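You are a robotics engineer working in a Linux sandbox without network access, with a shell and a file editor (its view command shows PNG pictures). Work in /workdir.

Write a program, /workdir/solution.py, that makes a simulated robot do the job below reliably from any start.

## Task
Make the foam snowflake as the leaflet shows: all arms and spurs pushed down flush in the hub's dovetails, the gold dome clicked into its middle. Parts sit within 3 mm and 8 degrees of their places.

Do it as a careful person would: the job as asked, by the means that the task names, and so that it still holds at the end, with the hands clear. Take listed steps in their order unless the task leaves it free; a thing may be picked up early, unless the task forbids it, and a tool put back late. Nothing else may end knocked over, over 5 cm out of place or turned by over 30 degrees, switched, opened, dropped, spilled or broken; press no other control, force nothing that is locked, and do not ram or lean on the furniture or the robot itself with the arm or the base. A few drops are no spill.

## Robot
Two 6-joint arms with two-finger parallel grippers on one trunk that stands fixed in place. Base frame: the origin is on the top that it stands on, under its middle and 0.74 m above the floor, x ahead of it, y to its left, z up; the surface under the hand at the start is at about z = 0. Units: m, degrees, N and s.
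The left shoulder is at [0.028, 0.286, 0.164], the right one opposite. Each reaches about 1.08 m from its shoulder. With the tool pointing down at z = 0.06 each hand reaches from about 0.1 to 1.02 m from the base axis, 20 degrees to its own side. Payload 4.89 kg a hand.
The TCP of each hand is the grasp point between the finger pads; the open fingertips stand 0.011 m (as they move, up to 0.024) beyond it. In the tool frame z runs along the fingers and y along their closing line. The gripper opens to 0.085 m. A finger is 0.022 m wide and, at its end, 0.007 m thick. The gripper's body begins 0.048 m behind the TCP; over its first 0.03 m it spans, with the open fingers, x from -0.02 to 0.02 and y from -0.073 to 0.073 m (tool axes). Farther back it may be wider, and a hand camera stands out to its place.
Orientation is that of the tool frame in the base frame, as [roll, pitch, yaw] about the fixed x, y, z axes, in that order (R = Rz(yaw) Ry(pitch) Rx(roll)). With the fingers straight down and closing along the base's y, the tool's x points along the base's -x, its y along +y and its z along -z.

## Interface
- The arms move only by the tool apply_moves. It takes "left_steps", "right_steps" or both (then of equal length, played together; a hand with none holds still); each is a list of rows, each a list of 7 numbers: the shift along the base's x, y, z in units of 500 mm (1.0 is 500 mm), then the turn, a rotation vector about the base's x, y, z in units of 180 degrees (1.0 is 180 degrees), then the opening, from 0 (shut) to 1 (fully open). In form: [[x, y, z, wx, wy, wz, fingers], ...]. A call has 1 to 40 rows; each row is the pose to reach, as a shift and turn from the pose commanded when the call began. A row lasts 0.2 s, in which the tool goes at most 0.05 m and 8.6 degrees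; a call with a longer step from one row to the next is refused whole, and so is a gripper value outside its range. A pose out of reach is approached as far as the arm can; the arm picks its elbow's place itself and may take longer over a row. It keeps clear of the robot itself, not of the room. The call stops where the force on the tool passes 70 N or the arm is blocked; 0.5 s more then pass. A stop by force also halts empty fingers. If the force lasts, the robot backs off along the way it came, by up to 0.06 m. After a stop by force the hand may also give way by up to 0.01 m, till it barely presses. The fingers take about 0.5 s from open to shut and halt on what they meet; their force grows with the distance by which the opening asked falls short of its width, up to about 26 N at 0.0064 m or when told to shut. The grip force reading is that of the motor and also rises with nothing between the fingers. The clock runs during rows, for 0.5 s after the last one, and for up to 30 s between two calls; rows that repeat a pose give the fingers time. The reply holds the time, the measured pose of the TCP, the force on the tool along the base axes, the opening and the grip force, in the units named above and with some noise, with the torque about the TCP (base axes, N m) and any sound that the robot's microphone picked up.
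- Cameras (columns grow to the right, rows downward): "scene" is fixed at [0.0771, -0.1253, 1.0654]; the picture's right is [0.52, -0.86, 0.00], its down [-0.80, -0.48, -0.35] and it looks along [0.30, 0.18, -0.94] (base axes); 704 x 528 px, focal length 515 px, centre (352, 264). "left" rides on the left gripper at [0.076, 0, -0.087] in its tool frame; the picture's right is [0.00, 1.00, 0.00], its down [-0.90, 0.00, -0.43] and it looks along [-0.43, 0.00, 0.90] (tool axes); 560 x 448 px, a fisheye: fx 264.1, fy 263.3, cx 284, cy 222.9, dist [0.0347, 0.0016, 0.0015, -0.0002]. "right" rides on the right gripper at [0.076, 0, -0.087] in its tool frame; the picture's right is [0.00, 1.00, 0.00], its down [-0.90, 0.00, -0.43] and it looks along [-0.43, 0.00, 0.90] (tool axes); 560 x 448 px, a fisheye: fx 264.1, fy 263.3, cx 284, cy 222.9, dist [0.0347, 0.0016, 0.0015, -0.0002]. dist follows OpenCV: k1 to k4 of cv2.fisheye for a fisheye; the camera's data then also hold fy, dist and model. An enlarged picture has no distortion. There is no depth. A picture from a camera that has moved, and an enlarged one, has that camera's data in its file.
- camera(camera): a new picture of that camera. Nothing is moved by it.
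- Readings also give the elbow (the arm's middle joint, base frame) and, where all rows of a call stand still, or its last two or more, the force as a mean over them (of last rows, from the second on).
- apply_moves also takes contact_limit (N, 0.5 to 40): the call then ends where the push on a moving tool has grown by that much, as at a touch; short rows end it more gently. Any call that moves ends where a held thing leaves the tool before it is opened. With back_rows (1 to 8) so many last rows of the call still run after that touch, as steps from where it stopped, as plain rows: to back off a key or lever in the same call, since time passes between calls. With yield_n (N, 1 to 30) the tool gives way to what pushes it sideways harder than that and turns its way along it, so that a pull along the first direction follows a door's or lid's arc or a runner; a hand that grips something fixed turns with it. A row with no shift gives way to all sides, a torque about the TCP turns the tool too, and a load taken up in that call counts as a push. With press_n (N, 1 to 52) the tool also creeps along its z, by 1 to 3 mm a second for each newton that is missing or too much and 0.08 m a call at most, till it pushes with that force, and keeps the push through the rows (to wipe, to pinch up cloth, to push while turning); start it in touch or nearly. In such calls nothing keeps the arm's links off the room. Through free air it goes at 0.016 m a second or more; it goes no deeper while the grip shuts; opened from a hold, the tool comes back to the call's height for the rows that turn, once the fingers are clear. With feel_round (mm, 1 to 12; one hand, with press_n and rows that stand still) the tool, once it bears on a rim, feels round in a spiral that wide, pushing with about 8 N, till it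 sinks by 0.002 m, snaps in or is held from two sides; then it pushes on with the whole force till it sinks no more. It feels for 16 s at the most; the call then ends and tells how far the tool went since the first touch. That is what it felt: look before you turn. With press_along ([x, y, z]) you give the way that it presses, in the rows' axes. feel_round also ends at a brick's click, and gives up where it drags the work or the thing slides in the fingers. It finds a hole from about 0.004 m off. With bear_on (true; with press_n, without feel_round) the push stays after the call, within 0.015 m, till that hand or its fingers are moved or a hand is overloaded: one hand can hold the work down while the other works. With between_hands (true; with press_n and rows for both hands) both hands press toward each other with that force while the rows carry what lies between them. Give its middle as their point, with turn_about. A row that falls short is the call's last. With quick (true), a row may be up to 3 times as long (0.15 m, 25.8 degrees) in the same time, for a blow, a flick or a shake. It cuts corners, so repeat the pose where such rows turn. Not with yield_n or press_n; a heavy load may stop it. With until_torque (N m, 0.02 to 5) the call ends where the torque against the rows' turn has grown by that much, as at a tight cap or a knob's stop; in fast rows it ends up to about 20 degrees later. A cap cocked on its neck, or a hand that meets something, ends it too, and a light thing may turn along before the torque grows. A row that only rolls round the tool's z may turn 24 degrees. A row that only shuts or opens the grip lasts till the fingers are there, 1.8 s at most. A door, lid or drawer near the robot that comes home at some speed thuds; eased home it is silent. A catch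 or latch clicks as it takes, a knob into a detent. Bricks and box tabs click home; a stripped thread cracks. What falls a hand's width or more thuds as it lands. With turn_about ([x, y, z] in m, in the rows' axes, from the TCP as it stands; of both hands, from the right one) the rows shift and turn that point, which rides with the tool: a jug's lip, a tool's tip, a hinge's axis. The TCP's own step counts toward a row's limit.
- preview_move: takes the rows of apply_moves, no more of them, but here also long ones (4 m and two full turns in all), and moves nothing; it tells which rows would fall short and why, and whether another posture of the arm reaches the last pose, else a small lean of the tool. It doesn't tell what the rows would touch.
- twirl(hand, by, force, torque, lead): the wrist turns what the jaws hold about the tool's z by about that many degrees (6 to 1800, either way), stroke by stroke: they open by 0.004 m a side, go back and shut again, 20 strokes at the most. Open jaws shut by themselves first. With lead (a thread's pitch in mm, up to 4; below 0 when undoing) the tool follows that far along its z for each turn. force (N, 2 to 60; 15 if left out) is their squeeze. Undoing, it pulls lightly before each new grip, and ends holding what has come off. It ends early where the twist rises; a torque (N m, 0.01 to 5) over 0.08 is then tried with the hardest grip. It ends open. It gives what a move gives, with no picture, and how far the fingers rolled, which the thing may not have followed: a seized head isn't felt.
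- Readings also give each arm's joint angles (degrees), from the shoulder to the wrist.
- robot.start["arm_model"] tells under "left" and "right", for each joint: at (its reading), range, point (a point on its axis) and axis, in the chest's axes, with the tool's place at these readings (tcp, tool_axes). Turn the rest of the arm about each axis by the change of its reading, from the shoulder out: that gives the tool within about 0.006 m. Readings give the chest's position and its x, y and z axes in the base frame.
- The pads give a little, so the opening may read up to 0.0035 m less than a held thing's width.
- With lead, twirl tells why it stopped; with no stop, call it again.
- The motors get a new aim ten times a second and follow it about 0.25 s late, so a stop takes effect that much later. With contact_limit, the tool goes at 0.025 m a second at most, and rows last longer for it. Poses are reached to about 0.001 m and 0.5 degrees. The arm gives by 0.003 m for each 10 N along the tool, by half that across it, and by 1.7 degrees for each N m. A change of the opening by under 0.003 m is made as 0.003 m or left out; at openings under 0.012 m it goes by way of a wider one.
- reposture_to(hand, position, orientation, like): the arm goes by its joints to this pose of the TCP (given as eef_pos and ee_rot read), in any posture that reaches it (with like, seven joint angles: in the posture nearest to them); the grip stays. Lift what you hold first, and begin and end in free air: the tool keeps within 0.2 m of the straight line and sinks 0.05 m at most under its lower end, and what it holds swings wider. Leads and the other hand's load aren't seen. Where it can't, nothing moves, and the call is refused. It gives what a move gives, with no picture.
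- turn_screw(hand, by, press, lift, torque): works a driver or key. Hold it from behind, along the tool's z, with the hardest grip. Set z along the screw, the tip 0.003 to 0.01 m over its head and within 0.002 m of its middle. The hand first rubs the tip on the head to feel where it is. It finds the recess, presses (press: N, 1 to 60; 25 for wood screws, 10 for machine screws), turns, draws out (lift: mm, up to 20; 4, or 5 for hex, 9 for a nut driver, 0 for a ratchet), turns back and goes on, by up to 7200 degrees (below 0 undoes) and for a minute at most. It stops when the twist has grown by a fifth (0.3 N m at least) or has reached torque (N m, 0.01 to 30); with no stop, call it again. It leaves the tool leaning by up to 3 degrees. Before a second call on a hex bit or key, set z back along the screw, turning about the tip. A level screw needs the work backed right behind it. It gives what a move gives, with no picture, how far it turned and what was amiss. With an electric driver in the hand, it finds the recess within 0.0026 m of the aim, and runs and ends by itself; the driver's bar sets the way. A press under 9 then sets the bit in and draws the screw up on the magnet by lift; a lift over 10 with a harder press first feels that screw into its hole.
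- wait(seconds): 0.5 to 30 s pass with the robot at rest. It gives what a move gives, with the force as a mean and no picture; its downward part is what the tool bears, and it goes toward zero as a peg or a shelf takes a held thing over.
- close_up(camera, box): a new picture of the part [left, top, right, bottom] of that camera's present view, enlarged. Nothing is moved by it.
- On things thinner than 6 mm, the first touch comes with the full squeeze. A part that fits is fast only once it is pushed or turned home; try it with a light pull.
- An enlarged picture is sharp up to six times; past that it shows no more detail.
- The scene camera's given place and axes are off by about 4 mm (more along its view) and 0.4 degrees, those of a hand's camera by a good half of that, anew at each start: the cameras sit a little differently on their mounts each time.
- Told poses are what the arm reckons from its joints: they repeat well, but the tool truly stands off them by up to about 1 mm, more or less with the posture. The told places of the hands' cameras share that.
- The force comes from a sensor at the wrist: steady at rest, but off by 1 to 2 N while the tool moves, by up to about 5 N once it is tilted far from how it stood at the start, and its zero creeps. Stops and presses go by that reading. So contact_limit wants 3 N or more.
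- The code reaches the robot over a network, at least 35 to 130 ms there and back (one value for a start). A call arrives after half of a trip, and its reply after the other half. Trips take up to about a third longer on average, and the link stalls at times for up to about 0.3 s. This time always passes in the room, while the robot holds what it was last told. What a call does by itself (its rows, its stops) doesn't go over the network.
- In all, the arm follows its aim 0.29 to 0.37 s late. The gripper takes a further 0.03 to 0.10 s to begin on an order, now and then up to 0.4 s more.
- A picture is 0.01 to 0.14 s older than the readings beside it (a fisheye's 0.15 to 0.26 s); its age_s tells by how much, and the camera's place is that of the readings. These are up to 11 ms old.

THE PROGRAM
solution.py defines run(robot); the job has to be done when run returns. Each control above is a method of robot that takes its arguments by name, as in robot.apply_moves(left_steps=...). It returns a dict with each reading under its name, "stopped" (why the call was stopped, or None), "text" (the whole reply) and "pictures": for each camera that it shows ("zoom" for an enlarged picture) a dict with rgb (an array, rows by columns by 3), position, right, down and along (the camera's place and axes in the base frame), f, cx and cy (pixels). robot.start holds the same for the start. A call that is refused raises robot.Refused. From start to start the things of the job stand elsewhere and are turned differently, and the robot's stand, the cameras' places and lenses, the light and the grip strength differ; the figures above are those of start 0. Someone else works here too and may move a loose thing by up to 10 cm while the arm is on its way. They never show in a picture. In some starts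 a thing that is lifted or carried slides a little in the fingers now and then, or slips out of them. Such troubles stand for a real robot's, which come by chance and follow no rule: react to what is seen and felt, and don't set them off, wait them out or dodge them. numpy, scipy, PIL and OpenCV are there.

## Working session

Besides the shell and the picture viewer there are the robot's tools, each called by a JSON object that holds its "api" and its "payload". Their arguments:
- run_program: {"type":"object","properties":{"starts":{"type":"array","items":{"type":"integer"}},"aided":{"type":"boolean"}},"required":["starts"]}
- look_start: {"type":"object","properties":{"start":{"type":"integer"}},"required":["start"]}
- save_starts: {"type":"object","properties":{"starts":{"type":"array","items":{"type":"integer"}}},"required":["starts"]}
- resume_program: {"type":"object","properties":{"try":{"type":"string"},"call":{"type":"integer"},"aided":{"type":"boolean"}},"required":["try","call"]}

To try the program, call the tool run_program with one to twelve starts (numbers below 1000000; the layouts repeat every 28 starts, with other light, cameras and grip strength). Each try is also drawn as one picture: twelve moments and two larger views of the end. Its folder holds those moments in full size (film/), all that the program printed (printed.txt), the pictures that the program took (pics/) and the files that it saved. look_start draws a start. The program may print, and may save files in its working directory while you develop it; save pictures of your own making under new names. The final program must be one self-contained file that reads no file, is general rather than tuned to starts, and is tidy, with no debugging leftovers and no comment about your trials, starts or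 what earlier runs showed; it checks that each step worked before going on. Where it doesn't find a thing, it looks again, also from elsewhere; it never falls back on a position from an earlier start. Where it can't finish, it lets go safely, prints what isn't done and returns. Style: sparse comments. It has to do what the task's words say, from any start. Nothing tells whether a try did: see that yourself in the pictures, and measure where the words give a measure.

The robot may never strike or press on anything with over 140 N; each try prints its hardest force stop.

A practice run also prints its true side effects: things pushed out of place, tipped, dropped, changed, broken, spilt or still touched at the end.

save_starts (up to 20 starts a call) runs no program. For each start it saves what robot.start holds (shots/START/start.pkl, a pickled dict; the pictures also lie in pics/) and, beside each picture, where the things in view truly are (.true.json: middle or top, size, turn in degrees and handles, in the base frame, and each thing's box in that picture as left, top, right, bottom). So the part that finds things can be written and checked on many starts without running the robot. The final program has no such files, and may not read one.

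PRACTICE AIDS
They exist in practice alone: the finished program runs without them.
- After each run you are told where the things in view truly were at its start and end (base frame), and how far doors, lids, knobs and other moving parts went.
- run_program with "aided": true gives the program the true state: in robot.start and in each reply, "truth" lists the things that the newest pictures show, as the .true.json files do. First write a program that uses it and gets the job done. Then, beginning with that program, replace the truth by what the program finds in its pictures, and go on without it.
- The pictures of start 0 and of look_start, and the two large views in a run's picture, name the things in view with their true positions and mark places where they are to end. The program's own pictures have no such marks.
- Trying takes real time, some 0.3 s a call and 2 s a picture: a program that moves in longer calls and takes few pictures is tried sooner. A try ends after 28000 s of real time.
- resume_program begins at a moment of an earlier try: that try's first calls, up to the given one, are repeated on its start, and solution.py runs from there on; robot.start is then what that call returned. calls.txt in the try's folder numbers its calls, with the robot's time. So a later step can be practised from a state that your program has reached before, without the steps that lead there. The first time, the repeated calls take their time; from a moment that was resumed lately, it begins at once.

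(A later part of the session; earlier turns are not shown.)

{"api": "run_program", "payload": {"starts": [28,29,31,32,33,42,44,49,55,46], "aided": true}}

```text
start 28: the program ran to its end; ended at 616 s after 394 calls; force stops 0; side effects: none; picture: runs/018_start28/film.png
truly, at the start (base frame, m): snowflake arm middle [0.284, 0.366, 0.022], turned -162.0 degrees; snowflake spur middle [0.186, 0.33, 0.01], turned -30.0 degrees; snowflake arm middle [0.252, -0.106, 0.022], turned -88.0 degrees; snowflake spur middle [0.474, -0.072, 0.022], turned -8.0 degrees; snowflake arm middle [0.211, 0.161, 0.019], turned 83.0 degrees; snowflake spur middle [0.171, 0.061, 0.01], turned -179.0 degrees; snowflake arm middle [0.263, -0.297, 0.022], turned 3.0 degrees; snowflake spur middle [0.387, -0.115, 0.022], turned -26.0 degrees; snowflake arm middle [0.401, 0.304, 0.022], turned 93.0 degrees; snowflake spur middle [0.414, 0.127, 0.022], turned 141.0 degrees; snowflake arm middle [0.392, -0.313, 0.022], turned 60.0 degrees; snowflake spur middle [0.371, -0.177, 0.022], turned -43.0 degrees; centre dome middle [0.511, -0.335, 0.028], turned -22.0 degrees; snowflake leaflet middle [0.636, -0.02, 0.145], turned -90.0 degrees; snowflake kit board middle [0.479, -0.02, 0.012], turned -90.0 degrees; snowflake hub middle [0.377, -0.02, 0.022], turned -90.0 degrees
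truly, at the end (base frame, m): snowflake arm middle [0.457, 0.026, 0.022], turned 30.0 degrees; snowflake spur middle [0.342, -0.08, 0.022], turned -120.0 degrees; snowflake arm middle [0.297, 0.027, 0.022], turned 149.0 degrees; snowflake spur middle [0.412, 0.04, 0.022], turned 60.0 degrees; snowflake arm middle [0.377, -0.112, 0.022], turned -90.0 degrees; snowflake spur middle [0.308, -0.02, 0.022], turned 180.0 degrees; snowflake arm middle [0.458, -0.066, 0.022], turned -30.0 degrees; snowflake spur middle [0.446, -0.02, 0.022], turned 0.0 degrees; snowflake arm middle [0.297, -0.066, 0.022], turned -150.0 degrees; snowflake spur middle [0.342, 0.04, 0.022], turned 120.0 degrees; snowflake arm middle [0.377, 0.072, 0.022], turned 90.0 degrees; snowflake spur middle [0.412, -0.08, 0.022], turned -61.0 degrees; centre dome middle [0.377, -0.02, 0.038], turned 8.0 degrees
The snowflake is complete.

start 29: the program ran to its end; ended at 628 s after 434 calls; force stops 0; side effects: none; picture: runs/018_start29/film.png
truly, at the start (base frame, m): snowflake arm middle [0.256, 0.307, 0.022], turned 9.0 degrees; snowflake spur middle [0.459, 0.194, 0.022], turned 164.0 degrees; snowflake arm middle [0.242, 0.061, 0.022], turned 70.0 degrees; snowflake spur middle [0.289, 0.167, 0.022], turned 11.0 degrees; snowflake arm middle [0.367, 0.381, 0.022], turned 85.0 degrees; snowflake spur middle [0.221, 0.165, 0.022], turned -31.0 degrees; snowflake arm middle [0.446, -0.202, 0.022], turned 152.0 degrees; snowflake spur middle [0.17, -0.14, 0.01], turned -173.0 degrees; snowflake arm middle [0.213, 0.431, 0.02], turned 90.0 degrees; snowflake spur middle [0.295, 0.465, 0.022], turned 173.0 degrees; snowflake arm middle [0.496, -0.299, 0.022], turned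 -177.0 degrees; snowflake spur middle [0.251, -0.095, 0.022], turned -134.0 degrees; centre dome middle [0.511, -0.12, 0.029], turned -90.0 degrees; snowflake leaflet middle [0.636, 0.08, 0.145], turned -90.0 degrees; snowflake kit board middle [0.479, 0.08, 0.012], turned -90.0 degrees; snowflake hub middle [0.377, 0.08, 0.022], turned -90.0 degrees
truly, at the end (base frame, m): snowflake arm middle [0.457, 0.033, 0.022], turned -30.0 degrees; snowflake spur middle [0.343, 0.14, 0.022], turned 120.0 degrees; snowflake arm middle [0.377, 0.172, 0.022], turned 90.0 degrees; snowflake spur middle [0.447, 0.08, 0.022], turned 0.0 degrees; snowflake arm middle [0.457, 0.126, 0.022], turned 30.0 degrees; snowflake spur middle [0.412, 0.019, 0.022], turned -60.0 degrees; snowflake arm middle [0.297, 0.126, 0.022], turned 150.0 degrees; snowflake spur middle [0.308, 0.08, 0.022], turned -180.0 degrees; snowflake arm middle [0.298, 0.034, 0.022], turned -150.0 degrees; snowflake spur middle [0.411, 0.14, 0.022], turned 60.0 degrees; snowflake arm middle [0.377, -0.012, 0.022], turned -90.0 degrees; snowflake spur middle [0.342, 0.02, 0.022], turned -120.0 degrees; centre dome middle [0.377, 0.08, 0.038], turned -60.0 degrees
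Looking again: the fingers met something on their way down.
The snowflake is complete.

start 31: the program ran to its end; ended at 782 s after 514 calls; force stops 0; side effects: none; picture: runs/018_start31/film.png
truly, at the start (base frame, m): snowflake arm middle [0.186, 0.342, 0.017], turned 20.0 degrees; snowflake spur middle [0.275, -0.045, 0.022], turned 80.0 degrees; snowflake arm middle [0.282, -0.357, 0.022], turned 92.0 degrees; snowflake spur middle [0.179, -0.192, 0.01], turned -159.0 degrees; snowflake arm middle [0.227, 0.098, 0.022], turned -84.0 degrees; snowflake spur middle [0.329, 0.383, 0.022], turned -21.0 degrees; snowflake arm middle [0.361, -0.321, 0.022], turned -95.0 degrees; snowflake spur middle [0.507, -0.051, 0.022], turned -66.0 degrees; snowflake arm middle [0.471, 0.134, 0.022], turned -179.0 degrees; snowflake spur middle [0.477, -0.124, 0.022], turned 112.0 degrees; snowflake arm middle [0.324, -0.154, 0.022], turned 16.0 degrees; snowflake spur middle [0.446, -0.342, 0.022], turned -147.0 degrees; centre dome middle [0.522, -0.316, 0.028], turned 177.0 degrees; snowflake leaflet middle [0.636, -0.02, 0.145], turned -90.0 degrees; snowflake kit board middle [0.479, -0.02, 0.012], turned -90.0 degrees; snowflake hub middle [0.377, -0.02, 0.022], turned -90.0 degrees
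truly, at the end (base frame, m): snowflake arm middle [0.457, 0.026, 0.022], turned 30.0 degrees; snowflake spur middle [0.412, 0.041, 0.022], turned 60.0 degrees; snowflake arm middle [0.377, 0.073, 0.022], turned 90.0 degrees; snowflake spur middle [0.308, -0.02, 0.022], turned 180.0 degrees; snowflake arm middle [0.457, -0.066, 0.022], turned -30.0 degrees; snowflake spur middle [0.412, -0.08, 0.022], turned -60.0 degrees; snowflake arm middle [0.377, -0.112, 0.022], turned -90.0 degrees; snowflake spur middle [0.446, -0.02, 0.022], turned 0.0 degrees; snowflake arm middle [0.297, -0.066, 0.022], turned -150.0 degrees; snowflake spur middle [0.343, 0.04, 0.022], turned 120.0 degrees; snowflake arm middle [0.298, 0.026, 0.022], turned 150.0 degrees; snowflake spur middle [0.342, -0.08, 0.022], turned -120.0 degrees; centre dome middle [0.377, -0.019, 0.038], turned -153.0 degrees
Looking again: the spur has not gone into the hub.
Looking again: the spur has not gone into the hub.
The snowflake is complete.

start 32: the program ran to its end; ended at 128 s after 92 calls; force stops 0; side effects: none; picture: runs/018_start32/film.png
truly, at the start (base frame, m): snowflake arm middle [0.255, 0.351, 0.022], turned 172.0 degrees; snowflake spur middle [0.281, 0.254, 0.022], turned -2.0 degrees; snowflake arm middle [0.241, 0.017, 0.022], turned -30.0 degrees; snowflake spur middle [0.394, -0.073, 0.022], turned 25.0 degrees; snowflake arm middle [0.51, 0.348, 0.022], turned 173.0 degrees; snowflake spur middle [0.434, 0.363, 0.022], turned 87.0 degrees; snowflake arm middle [0.198, -0.279, 0.016], turned -98.0 degrees; snowflake spur middle [0.322, -0.257, 0.022], turned -133.0 degrees; snowflake arm middle [0.424, 0.153, 0.022], turned 176.0 degrees;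 snowflake spur middle [0.27, 0.111, 0.022], turned 76.0 degrees; snowflake arm middle [0.398, -0.333, 0.022], turned -172.0 degrees; snowflake spur middle [0.291, -0.126, 0.022], turned -114.0 degrees; centre dome middle [0.549, -0.262, 0.028], turned 30.0 degrees; snowflake leaflet middle [0.636, 0.03, 0.145], turned -90.0 degrees; snowflake kit board middle [0.479, 0.03, 0.012], turned -90.0 degrees; snowflake hub middle [0.377, 0.03, 0.022], turned -90.0 degrees
truly, at the end (base frame, m): snowflake arm middle [0.255, 0.351, 0.022], turned 172.0 degrees; snowflake spur middle [0.281, 0.254, 0.022], turned -2.0 degrees; snowflake arm middle [0.241, 0.017, 0.022], turned -30.0 degrees; snowflake spur middle [0.394, -0.073, 0.022], turned 25.0 degrees; snowflake arm middle [0.51, 0.348, 0.022], turned 173.0 degrees; snowflake spur middle [0.434, 0.363, 0.022], turned 87.0 degrees; snowflake arm middle [0.198, -0.279, 0.016], turned -98.0 degrees; snowflake spur middle [0.322, -0.257, 0.022], turned -133.0 degrees; snowflake arm middle [0.424, 0.153, 0.022], turned 176.0 degrees; snowflake spur middle [0.27, 0.111, 0.022], turned 76.0 degrees; snowflake arm middle [0.398, -0.333, 0.022], turned -172.0 degrees; snowflake spur middle [0.291, -0.126, 0.022], turned -114.0 degrees; centre dome middle [0.549, -0.262, 0.028], turned 30.0 degrees
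Looking again: the hub is not where it was.
Looking again: the hub is not where it was.
Looking again: the hub is not where it was.
Looking again: the hub is not where it was.
Looking again: the hub is not where it was.
Looking again: the hub is not where it was.
Not done, still to be seated: 6 spur, 6 arm, 1 dome

start 33: the program ran to its end; ended at 127 s after 89 calls; force stops 0; side effects: none; picture: runs/018_start33/film.png
truly, at the start (base frame, m): snowflake arm middle [0.491, 0.333, 0.022], turned 62.0 degrees; snowflake spur middle [0.242, 0.019, 0.022], turned 135.0 degrees; snowflake arm middle [0.193, -0.314, 0.018], turned -1.0 degrees; snowflake spur middle [0.218, -0.195, 0.022], turned -173.0 degrees; snowflake arm middle [0.214, 0.158, 0.021], turned -95.0 degrees; snowflake spur middle [0.463, 0.099, 0.022], turned 154.0 degrees; snowflake arm middle [0.366, -0.389, 0.022], turned -71.0 degrees; snowflake spur middle [0.486, -0.07, 0.022], turned 59.0 degrees; snowflake arm middle [0.37, 0.203, 0.022], turned 113.0 degrees; snowflake spur middle [0.374, 0.063, 0.022], turned 180.0 degrees; snowflake arm middle [0.498, -0.367, 0.022], turned 63.0 degrees; snowflake spur middle [0.487, -0.149, 0.022], turned -60.0 degrees; centre dome middle [0.511, -0.22, 0.029], turned -90.0 degrees; snowflake leaflet middle [0.636, -0.02, 0.145], turned -90.0 degrees; snowflake kit board middle [0.479, -0.02, 0.012], turned -90.0 degrees; snowflake hub middle [0.377, -0.02, 0.022], turned -90.0 degrees
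truly, at the end (base frame, m): snowflake arm middle [0.491, 0.333, 0.022], turned 62.0 degrees; snowflake spur middle [0.242, 0.019, 0.022], turned 135.0 degrees; snowflake arm middle [0.193, -0.314, 0.018], turned -1.0 degrees; snowflake spur middle [0.218, -0.195, 0.022], turned -173.0 degrees; snowflake arm middle [0.214, 0.158, 0.021], turned -95.0 degrees; snowflake spur middle [0.463, 0.099, 0.022], turned 154.0 degrees; snowflake arm middle [0.366, -0.389, 0.022], turned -71.0 degrees; snowflake spur middle [0.486, -0.07, 0.022], turned 59.0 degrees; snowflake arm middle [0.37, 0.203, 0.022], turned 113.0 degrees; snowflake spur middle [0.374, 0.063, 0.022], turned 180.0 degrees; snowflake arm middle [0.498, -0.367, 0.022], turned 63.0 degrees; snowflake spur middle [0.487, -0.149, 0.022], turned -60.0 degrees; centre dome middle [0.511, -0.22, 0.029], turned -90.0 degrees
Looking again: the hub is not where it was.
Looking again: the hub is not where it was.
Looking again: the hub is not where it was.
Looking again: the hub is not where it was.
Looking again: the hub is not where it was.
Looking again: the hub is not where it was.
Not done, still to be seated: 6 spur, 6 arm, 1 dome

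start 42: the program ran to its end; ended at 678 s after 459 calls; force stops 0; side effects: none; picture: runs/018_start42/film.png
truly, at the start (base frame, m): snowflake arm middle [0.257, 0.381, 0.022], turned 38.0 degrees; snowflake spur middle [0.19, -0.008, 0.008], turned 172.0 degrees; snowflake arm middle [0.296, -0.32, 0.022], turned 133.0 degrees; snowflake spur middle [0.336, -0.222, 0.022], turned 20.0 degrees; snowflake arm middle [0.204, 0.188, 0.019], turned -38.0 degrees; snowflake spur middle [0.48, -0.126, 0.022], turned -76.0 degrees; snowflake arm middle [0.239, -0.076, 0.022], turned -86.0 degrees; snowflake spur middle [0.397, -0.146, 0.022], turned 159.0 degrees; snowflake arm middle [0.492, 0.326, 0.022], turned 82.0 degrees; snowflake spur middle [0.431, 0.11, 0.022], turned 174.0 degrees; snowflake arm middle [0.427, -0.362, 0.022], turned -77.0 degrees; snowflake spur middle [0.242, -0.18, 0.022], turned -179.0 degrees; centre dome middle [0.55, -0.309, 0.028], turned 3.0 degrees; snowflake leaflet middle [0.636, -0.02, 0.145], turned -90.0 degrees; snowflake kit board middle [0.479, -0.02, 0.012], turned -90.0 degrees; snowflake hub middle [0.377, -0.02, 0.022], turned -90.0 degrees
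truly, at the end (base frame, m): snowflake arm middle [0.377, -0.111, 0.022], turned -90.0 degrees; snowflake spur middle [0.446, -0.02, 0.022], turned 0.0 degrees; snowflake arm middle [0.377, 0.072, 0.022], turned 90.0 degrees; snowflake spur middle [0.412, 0.04, 0.022], turned 61.0 degrees; snowflake arm middle [0.297, -0.065, 0.022], turned -150.0 degrees; snowflake spur middle [0.412, -0.08, 0.022], turned -60.0 degrees; snowflake arm middle [0.297, 0.026, 0.022], turned 150.0 degrees; snowflake spur middle [0.308, -0.02, 0.022], turned -179.0 degrees; snowflake arm middle [0.457, 0.026, 0.022], turned 30.0 degrees; snowflake spur middle [0.342, -0.08, 0.022], turned -120.0 degrees; snowflake arm middle [0.456, -0.066, 0.022], turned -30.0 degrees; snowflake spur middle [0.342, 0.04, 0.022], turned 120.0 degrees; centre dome middle [0.377, -0.02, 0.038], turned 32.0 degrees
Looking again: the arm has not gone into the hub.
The snowflake is complete.

start 44: the program ran to its end; ended at 613 s after 401 calls; force stops 0; side effects: none; picture: runs/018_start44/film.png
truly, at the start (base frame, m): snowflake arm middle [0.285, 0.415, 0.022], turned 90.0 degrees; snowflake spur middle [0.277, -0.05, 0.022], turned 118.0 degrees; snowflake arm middle [0.288, -0.329, 0.022], turned 163.0 degrees; snowflake spur middle [0.196, 0.075, 0.008], turned -112.0 degrees; snowflake arm middle [0.275, 0.209, 0.022], turned 28.0 degrees; snowflake spur middle [0.498, 0.264, 0.022], turned 168.0 degrees; snowflake arm middle [0.197, -0.149, 0.017], turned 54.0 degrees; snowflake spur middle [0.306, -0.124, 0.022], turned 171.0 degrees; snowflake arm middle [0.502, 0.415, 0.022], turned 68.0 degrees; snowflake spur middle [0.173, 0.3, 0.01], turned -117.0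 degrees; snowflake arm middle [0.451, -0.225, 0.022], turned -15.0 degrees; snowflake spur middle [0.4, -0.073, 0.022], turned 156.0 degrees; centre dome middle [0.533, -0.309, 0.028], turned -26.0 degrees; snowflake leaflet middle [0.636, 0.03, 0.145], turned -90.0 degrees; snowflake kit board middle [0.479, 0.03, 0.012], turned -90.0 degrees; snowflake hub middle [0.377, 0.03, 0.022], turned -90.0 degrees
truly, at the end (base frame, m): snowflake arm middle [0.377, 0.122, 0.022], turned 90.0 degrees; snowflake spur middle [0.342, 0.09, 0.022], turned 120.0 degrees; snowflake arm middle [0.377, -0.062, 0.022], turned -90.0 degrees; snowflake spur middle [0.343, -0.03, 0.022], turned -120.0 degrees; snowflake arm middle [0.297, -0.016, 0.022], turned -150.0 degrees; snowflake spur middle [0.446, 0.03, 0.022], turned 0.0 degrees; snowflake arm middle [0.297, 0.076, 0.022], turned 150.0 degrees; snowflake spur middle [0.412, 0.09, 0.022], turned 60.0 degrees; snowflake arm middle [0.457, 0.076, 0.022], turned 30.0 degrees; snowflake spur middle [0.412, -0.03, 0.022], turned -60.0 degrees; snowflake arm middle [0.457, -0.016, 0.022], turned -30.0 degrees; snowflake spur middle [0.308, 0.03, 0.022], turned -179.0 degrees; centre dome middle [0.377, 0.03, 0.038], turned 3.0 degrees
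The snowflake is complete.

start 49: the program ran to its end; ended at 617 s after 405 calls; force stops 0; side effects: none; picture: runs/018_start49/film.png
truly, at the start (base frame, m): snowflake arm middle [0.288, 0.323, 0.022], turned 79.0 degrees; snowflake spur middle [0.208, 0.343, 0.019], turned 28.0 degrees; snowflake arm middle [0.183, -0.087, 0.017], turned -10.0 degrees; snowflake spur middle [0.388, -0.107, 0.022], turned -162.0 degrees; snowflake arm middle [0.498, 0.287, 0.022], turned -38.0 degrees; snowflake spur middle [0.255, 0.004, 0.022], turned -73.0 degrees; snowflake arm middle [0.293, -0.319, 0.022], turned -129.0 degrees; snowflake spur middle [0.469, -0.116, 0.022], turned 115.0 degrees; snowflake arm middle [0.193, 0.226, 0.015], turned -93.0 degrees; snowflake spur middle [0.326, 0.246, 0.022], turned 176.0 degrees; snowflake arm middle [0.411, -0.251, 0.022], turned -123.0 degrees; snowflake spur middle [0.191, -0.243, 0.008], turned -113.0 degrees; centre dome middle [0.511, -0.22, 0.029], turned -90.0 degrees; snowflake leaflet middle [0.636, -0.02, 0.145], turned -90.0 degrees; snowflake kit board middle [0.479, -0.02, 0.012], turned -90.0 degrees; snowflake hub middle [0.377, -0.02, 0.022], turned -90.0 degrees
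truly, at the end (base frame, m): snowflake arm middle [0.458, 0.027, 0.022], turned 30.0 degrees; snowflake spur middle [0.446, -0.02, 0.022], turned 0.0 degrees; snowflake arm middle [0.297, 0.026, 0.022], turned 150.0 degrees; snowflake spur middle [0.308, -0.02, 0.022], turned 180.0 degrees; snowflake arm middle [0.297, -0.066, 0.022], turned -150.0 degrees; snowflake spur middle [0.342, -0.08, 0.022], turned -120.0 degrees; snowflake arm middle [0.457, -0.066, 0.022], turned -30.0 degrees; snowflake spur middle [0.342, 0.041, 0.022], turned 119.0 degrees; snowflake arm middle [0.377, 0.072, 0.022], turned 90.0 degrees; snowflake spur middle [0.412, 0.04, 0.022], turned 59.0 degrees; snowflake arm middle [0.377, -0.112, 0.022], turned -90.0 degrees; snowflake spur middle [0.411, -0.08, 0.022], turned -60.0 degrees; centre dome middle [0.377, -0.02, 0.038], turned -60.0 degrees
The snowflake is complete.

start 55: the program ran to its end; ended at 651 s after 456 calls; force stops 0; side effects: none; picture: runs/018_start55/film.png
truly, at the start (base frame, m): snowflake arm middle [0.308, 0.262, 0.022], turned 90.0 degrees; snowflake spur middle [0.472, 0.266, 0.022], turned -30.0 degrees; snowflake arm middle [0.323, -0.063, 0.022], turned 177.0 degrees; snowflake spur middle [0.202, -0.274, 0.011], turned -126.0 degrees; snowflake arm middle [0.367, 0.381, 0.022], turned 85.0 degrees; snowflake spur middle [0.178, 0.354, 0.01], turned 177.0 degrees; snowflake arm middle [0.351, -0.265, 0.022], turned -81.0 degrees; snowflake spur middle [0.223, 0.197, 0.022], turned -172.0 degrees; snowflake arm middle [0.452, 0.381, 0.022], turned 93.0 degrees; snowflake spur middle [0.292, 0.063, 0.022], turned -80.0 degrees; snowflake arm middle [0.181, -0.141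, 0.01], turned -60.0 degrees; snowflake spur middle [0.474, -0.309, 0.022], turned -180.0 degrees; centre dome middle [0.546, -0.231, 0.028], turned 75.0 degrees; snowflake leaflet middle [0.636, 0.08, 0.145], turned -90.0 degrees; snowflake kit board middle [0.479, 0.08, 0.012], turned -90.0 degrees; snowflake hub middle [0.377, 0.08, 0.022], turned -90.0 degrees
truly, at the end (base frame, m): snowflake arm middle [0.378, 0.172, 0.022], turned 90.0 degrees; snowflake spur middle [0.447, 0.08, 0.022], turned 0.0 degrees; snowflake arm middle [0.297, 0.127, 0.022], turned 150.0 degrees; snowflake spur middle [0.343, 0.14, 0.022], turned 120.0 degrees; snowflake arm middle [0.457, 0.127, 0.022], turned 31.0 degrees; snowflake spur middle [0.412, 0.14, 0.022], turned 60.0 degrees; snowflake arm middle [0.458, 0.034, 0.022], turned -30.0 degrees; snowflake spur middle [0.308, 0.08, 0.022], turned -180.0 degrees; snowflake arm middle [0.298, 0.034, 0.022], turned -150.0 degrees; snowflake spur middle [0.412, 0.02, 0.022], turned -60.0 degrees; snowflake arm middle [0.378, -0.013, 0.022], turned -90.0 degrees; snowflake spur middle [0.343, 0.021, 0.022], turned -120.0 degrees; centre dome middle [0.377, 0.08, 0.038], turned 105.0 degrees
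Looking again: the spur is not between the fingers.
Looking again: stopped in row 12 (left hand): the held thing left the tool; the commanded pose is now the measured one.
The snowflake is complete.

start 46: the program ran to its end; ended at 761 s after 504 calls; force stops 0; side effects: none; picture: runs/018_start46/film.png
truly, at the start (base frame, m): snowflake arm middle [0.253, 0.345, 0.022], turned -173.0 degrees; snowflake spur middle [0.169, 0.116, 0.01], turned 165.0 degrees; snowflake arm middle [0.249, -0.074, 0.022], turned 39.0 degrees; snowflake spur middle [0.431, -0.123, 0.022], turned 41.0 degrees; snowflake arm middle [0.496, 0.364, 0.022], turned -16.0 degrees; snowflake spur middle [0.241, 0.144, 0.022], turned -61.0 degrees; snowflake arm middle [0.26, -0.306, 0.022], turned 93.0 degrees; snowflake spur middle [0.198, 0.031, 0.008], turned 114.0 degrees; snowflake arm middle [0.183, 0.245, 0.017], turned -149.0 degrees; snowflake spur middle [0.382, 0.122, 0.022], turned 144.0 degrees; snowflake arm middle [0.38, -0.274, 0.022], turned 20.0 degrees; snowflake spur middle [0.34, -0.401, 0.022], turned -64.0 degrees; centre dome middle [0.528, -0.292, 0.028], turned 4.0 degrees; snowflake leaflet middle [0.636, -0.02, 0.145], turned -90.0 degrees; snowflake kit board middle [0.479, -0.02, 0.012], turned -90.0 degrees; snowflake hub middle [0.377, -0.02, 0.022], turned -90.0 degrees
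truly, at the end (base frame, m): snowflake arm middle [0.457, -0.066, 0.022], turned -30.0 degrees; snowflake spur middle [0.342, -0.08, 0.022], turned -120.0 degrees; snowflake arm middle [0.297, 0.026, 0.022], turned 150.0 degrees; snowflake spur middle [0.412, 0.04, 0.022], turned 60.0 degrees; snowflake arm middle [0.297, -0.066, 0.022], turned -150.0 degrees; snowflake spur middle [0.412, -0.08, 0.022], turned -60.0 degrees; snowflake arm middle [0.377, -0.111, 0.022], turned -90.0 degrees; snowflake spur middle [0.308, -0.02, 0.022], turned -179.0 degrees; snowflake arm middle [0.377, 0.072, 0.022], turned 90.0 degrees; snowflake spur middle [0.343, 0.04, 0.022], turned 120.0 degrees; snowflake arm middle [0.457, 0.027, 0.022], turned 30.0 degrees; snowflake spur middle [0.446, -0.02, 0.022], turned 0.0 degrees; centre dome middle [0.377, -0.02, 0.038], turned 35.0 degrees
Looking again: the spur is not between the fingers.
The snowflake is complete.
```

```bash
cd /workdir; python dev/sum.py runs/018_start* | cut -c1-400; head -32 runs/018_start32/log.txt | cut -c1-170; grep -v " mv " runs/018_start33/log.txt | head -30 | cut -c1-170
```

```text
018_start28 t 616 Fmax 3 load 0.58/0.84 hub 0.82/0.89 again 0.05/0.96
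   rS0 rS2 rS10 lS4 lS6 lS> lS> lS8 rA5 * rA3 lA7 lA> lA9 lA> lA1 rA> rA11 rD12 * ~snap
018_start29 t 628 Fmax 4 load 0.53/0.83 hub 0.81/0.88 again 0.81/0.96
   rS6 lS0 lS10 * rS4 lS8 lS> lS2 lA3 lA1 rA5 rA> rA9 lA> lA11 lA> * 
   !!502 line 500: the fingers met something on their way down
   lA> lA7 rD12 * ~snap
018_start31 t 782 Fmax 8 load 0.58/0.81 hub 0.84/0.89 again 0.60/0.96
   rS2 rS4 rS8 lS10 lS10 rS> lS0 
   !!254 line 253: the spur has not gone into the hub
   * lS0 
   !!319 line 334: the spur has not gone into the hub
   lS0 rS> rS6 rA5 rA9 lA7 lA11 lA> * lA1 rA> rA3 lA> lA1 rD12 * ~snap
018_start32 t 128 Fmax 2 hub 0.10/0.90
   
   !!41 line 42: the hub is not where it was
   
   !!57 line 68: the hub is not where it was
   
   !!74 line 96: the hub is not where it was
   
   !!90 line 122: the hub is not where it was
   
   !!106 line 150: the hub is not where it was
   
   !!122 line 178: the hub is not where it was
  
018_start33 t 127 Fmax 1 hub 0.10/0.89
   
   !!41 line 42: the hub is not where it was
   
   !!57 line 68: the hub is not where it was
   
   !!73 line 94: the hub is not where it was
   
   !!89 line 120: the hub is not where it was
   
   !!105 line 146: the hub is not where it was
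   
   !!121 line 172: the hub is not where it was
  
018_start42 t 678 Fmax 6 load 0.59/0.84 hub 0.83/0.89 again 0.15/0.96
   rS6 rS10 rS2 rS4 lS8 rS>F lS>F lS0 lS0 rA5 rA3 rA11 lA7 * 
   !!449 line 441: the arm has not gone into the hub
   rA1 lA> lA7 lA> lA9 rD12 * ~snap
018_start44 t 613 Fmax 4 load 0.58/0.86 hub 0.81/0.90 again 0.11/0.96
   rS6 rS4 rS2 rS0 lS>F lS> lS10 lS>F lS8 lS8 lA7 lA1 rA5 rA5 rA11 rA> rA9 lA> lA3 rD12 * ~snap
018_start46 t 761 Fmax 7 load 0.51/0.86 hub 0.81/0.89 again 0.30/0.97
   rS2 rS0 lS10 lS6 
   !!178 line 189: the spur is not between the fingers
   rS4 lS>F * lS> lS8 lS>F lS6 rA5 rA1 lA7 lA> lA> * lA3 lA> * lA11 rA> rA> rA9 rA9 rD12 * ~snap
018_start49 t 617 Fmax 8 load 0.63/0.86 hub 0.80/0.89 again 0.00/0.96
   rS4 * lS8 lS6 rS2 rS>F rS0 lS10 lS> * lS0 lA7 lA7 lA1 rA5 rA9 rA11 lA> * lA3 rD12 * ~snap
018_start55 t 651 Fmax 6 load 0.49/0.85 hub 0.84/0.90 again 0.82/0.97
   lS10 lS6 lS0 
   !!143 line 155: the spur is not between the fingers
   lS0 lS8 lS> * lS2 * rS>F * rS>F rS4 rA5 rA9 rA11 lA3 lA1 lA7 * 
   !!538 line 539: stopped in row 12 (left hand): the held thing left the tool; the comma
   lA7 rD12 * ~snap
   5    mv l [350.5 599.6 339.7] err [-0.5 -0.4  0.3 -0.1 -0.   0.1] F [0.2 0.9 0.1] gap 85.1 
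   8    mv r [359.7 -10.  239.9] err [ 0.3 -0.   0.1 -0.1  0.1  0.1] F [-0.6 -1.3  0.9] gap 0.0 
   8    pic 1 r (448, 560)
   8    pic 2 r (560, 560)
   8 hub found [378.65  28.69  22.32] rpy [ 0.25 -0.33 -0.05] 0.84 0.90
  10    mv r [428.3  28.9 250.2] err [ 0.35  0.21 -0.2  -0.    0.    0.1 ] F [-0.4  0.2  0.4] gap 85.1 
  10    pic 3 r (448, 560)
  10    pic 4 r (560, 560)
  10    hub [378.97  28.9   22.1 ] rpy [ 0.19 -0.31 -0.07] TRUE [377.  30.  22.] yaw -90 tilt 0 seen-true [ 1.97 -1.1   0.1 ] 0.89
  10    seat 0 [-0.13 -0.03 -0.39] rpy [ 0.04 -0.26  0.22]  0.37
  10    seat 1 [-0.24 -0.01 -0.77] rpy [-0.06 -0.5  -0.17]  0.10
  10    seat 2 [-0.09  0.36 -0.38] rpy [-0.54 -0.21 -0.1 ]  0.13
  10    seat 3 [-0.17  0.25 -0.78] rpy [-0.31 -0.21 -0.79]  0.18
  10    seat 4 [-0.18  0.3  -0.27] rpy [-0.44 -0.33 -0.38]  0.10
  10    seat 5 [-0.33 -0.09 -0.52] rpy [ 0.23 -0.15 -1.86]  0.18
  10    seat 6 [-0.16  0.06  0.29] rpy [-0.24 -0.31  0.68]  0.41
  10    pic 5 r (560, 560)
  10    seat 6 [ 0.7  -0.22  3.85] rpy [-1.74  2.5   0.2 ]  0.27
  10    seat 7 [-0.18  0.13 -0.24] rpy [ 0.75 -0.91  0.06]  0.13
  10    seat 8 [-0.28  0.48 -0.52] rpy [1.05 0.24 0.56]  0.16
  10    seat 9 [ 0.07 -0.5   0.27] rpy [-0.25 -0.35 -0.56]  0.09
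  10    seat 10 [ 0.02 -0.33  0.11] rpy [ 0.51 -0.07 -0.31]  0.18
  10    seat 11 [-0.07 -0.04 -0.13] rpy [ 0.16 -0.23  0.61]  0.09
  10    seat 12 [ 0.  0. -0.] rpy [-0.  0.  0.]  0.00
  14    mv r [390.4  -4.3 120.4] err [-0.1  -0.61 -0.4  -0.3  -0.2  -0.2 ] F [0.  0.2 0.8] gap 85.1 
  14    pic 6 r (560, 560)
  14    hub [376.56  28.69  21.87] rpy [-0.15 -0.22 -0.05] TRUE [377.  30.  22.] yaw -90 tilt 0 seen-true [-0.44 -1.31 -0.13] 0.92
  17    mv r [379.4  27.2 120.2] err [-0.06 -0.05  0.01 -0.19 -0.14  0.11] F [ 0.1 -0.5  0.5] gap 85.1 
  21    mv r [364.1  61.7 120. ] err [-0.27  0.42  0.   -0.    0.   -0.  ] F [-0.3 -0.1  0.2] gap 85.1 
  21    pic 7 r (560, 560)
  21    hub [378.72  30.72  21.78] rpy [ 0.22  0.28 -0.05] TRUE [377.  30.  22.] yaw -90 tilt 0 seen-true [ 1.72  0.72 -0.22] 0.93
  21 mount right [ 1.37 -0.43 -0.45]
   9    pic 1 r (448, 560)
   9    pic 2 r (560, 560)
   9 hub found [376.01 -20.06  23.29] rpy [ 0.09  0.1  -0.11] 0.88 0.94
  11    pic 3 r (448, 560)
  11    pic 4 r (560, 560)
  11    hub [376.18 -19.69  24.08] rpy [ 0.1   0.05 -0.1 ] TRUE [377. -20.  22.] yaw -90 tilt 0 seen-true [-0.82  0.31  2.08] 0.91
  11    seat 0 [-0.23 -0.13 -0.53] rpy [ 0.22 -0.44  0.21]  0.36
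  11    seat 1 [-0.69 -0.04 -1.16] rpy [-0.04 -1.4   0.02]  0.09
  11    seat 2 [-0.3   0.03 -0.53] rpy [-0.08 -0.53  0.24]  0.14
  11    seat 3 [-0.81 -0.09 -1.06] rpy [ 0.12 -1.38 -0.34]  0.04
  11    seat 4 [-0.29  0.14 -0.12] rpy [-0.32 -0.5  -0.26]  0.09
  11    seat 5 [-0.33 -0.09 -0.21] rpy [ 0.09 -0.56 -0.28]  0.05
  11    seat 6 [-0.11 -0.01  0.2 ] rpy [-0.46 -0.27  0.25]  0.40
  11    pic 5 r (560, 560)
  11    seat 6 [-0.27 -0.45 -1.54] rpy [-0.9  -0.64 -0.05]  0.21
  11    seat 7 [-0.22  0.03  0.42] rpy [-0.05 -0.73 -0.23]  0.06
  11    seat 8 [-0.15  0.07  0.03] rpy [-0.1  -0.29  0.07]  0.19
  11    seat 9 [-0.13 -0.06  0.11] rpy [ 0.2  -0.37 -0.3 ]  0.03
  11    seat 10 [-0.13 -0.02 -0.23] rpy [ 0.07 -0.25  0.09]  0.13
  11    seat 11 [-0.1  -0.02  0.92] rpy [ 0.48 -1.81  1.34]  0.11
  11    seat 12 [ 0.01 -0.    0.01] rpy [ 0. -0.  0.]  0.01
  15    pic 6 r (560, 560)
  15    hub [377.57 -19.57  23.6 ] rpy [ 0.18 -0.05 -0.11] TRUE [377. -20.  22.] yaw -90 tilt 0 seen-true [0.57 0.43 1.6 ] 0.94
  22    pic 7 r (560, 560)
  22    hub [377.6  -21.61  23.56] rpy [-0.18  0.09 -0.1 ] TRUE [377. -20.  22.] yaw -90 tilt 0 seen-true [ 0.6  -1.61  1.56] 0.93
  22 mount right [-0.34  0.2   1.82]
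  34    pic 8 l (448, 560)
  34    pic 9 l (560, 560)
  34    hub [374.19 -22.35  29.21] rpy [-0.22 -0.1  -0.  ] TRUE [377. -20.  22.] yaw -90 tilt 0 seen-true [-2.81 -2.35  7.21] 0.93
  41    pic 10 l (560, 560)
```

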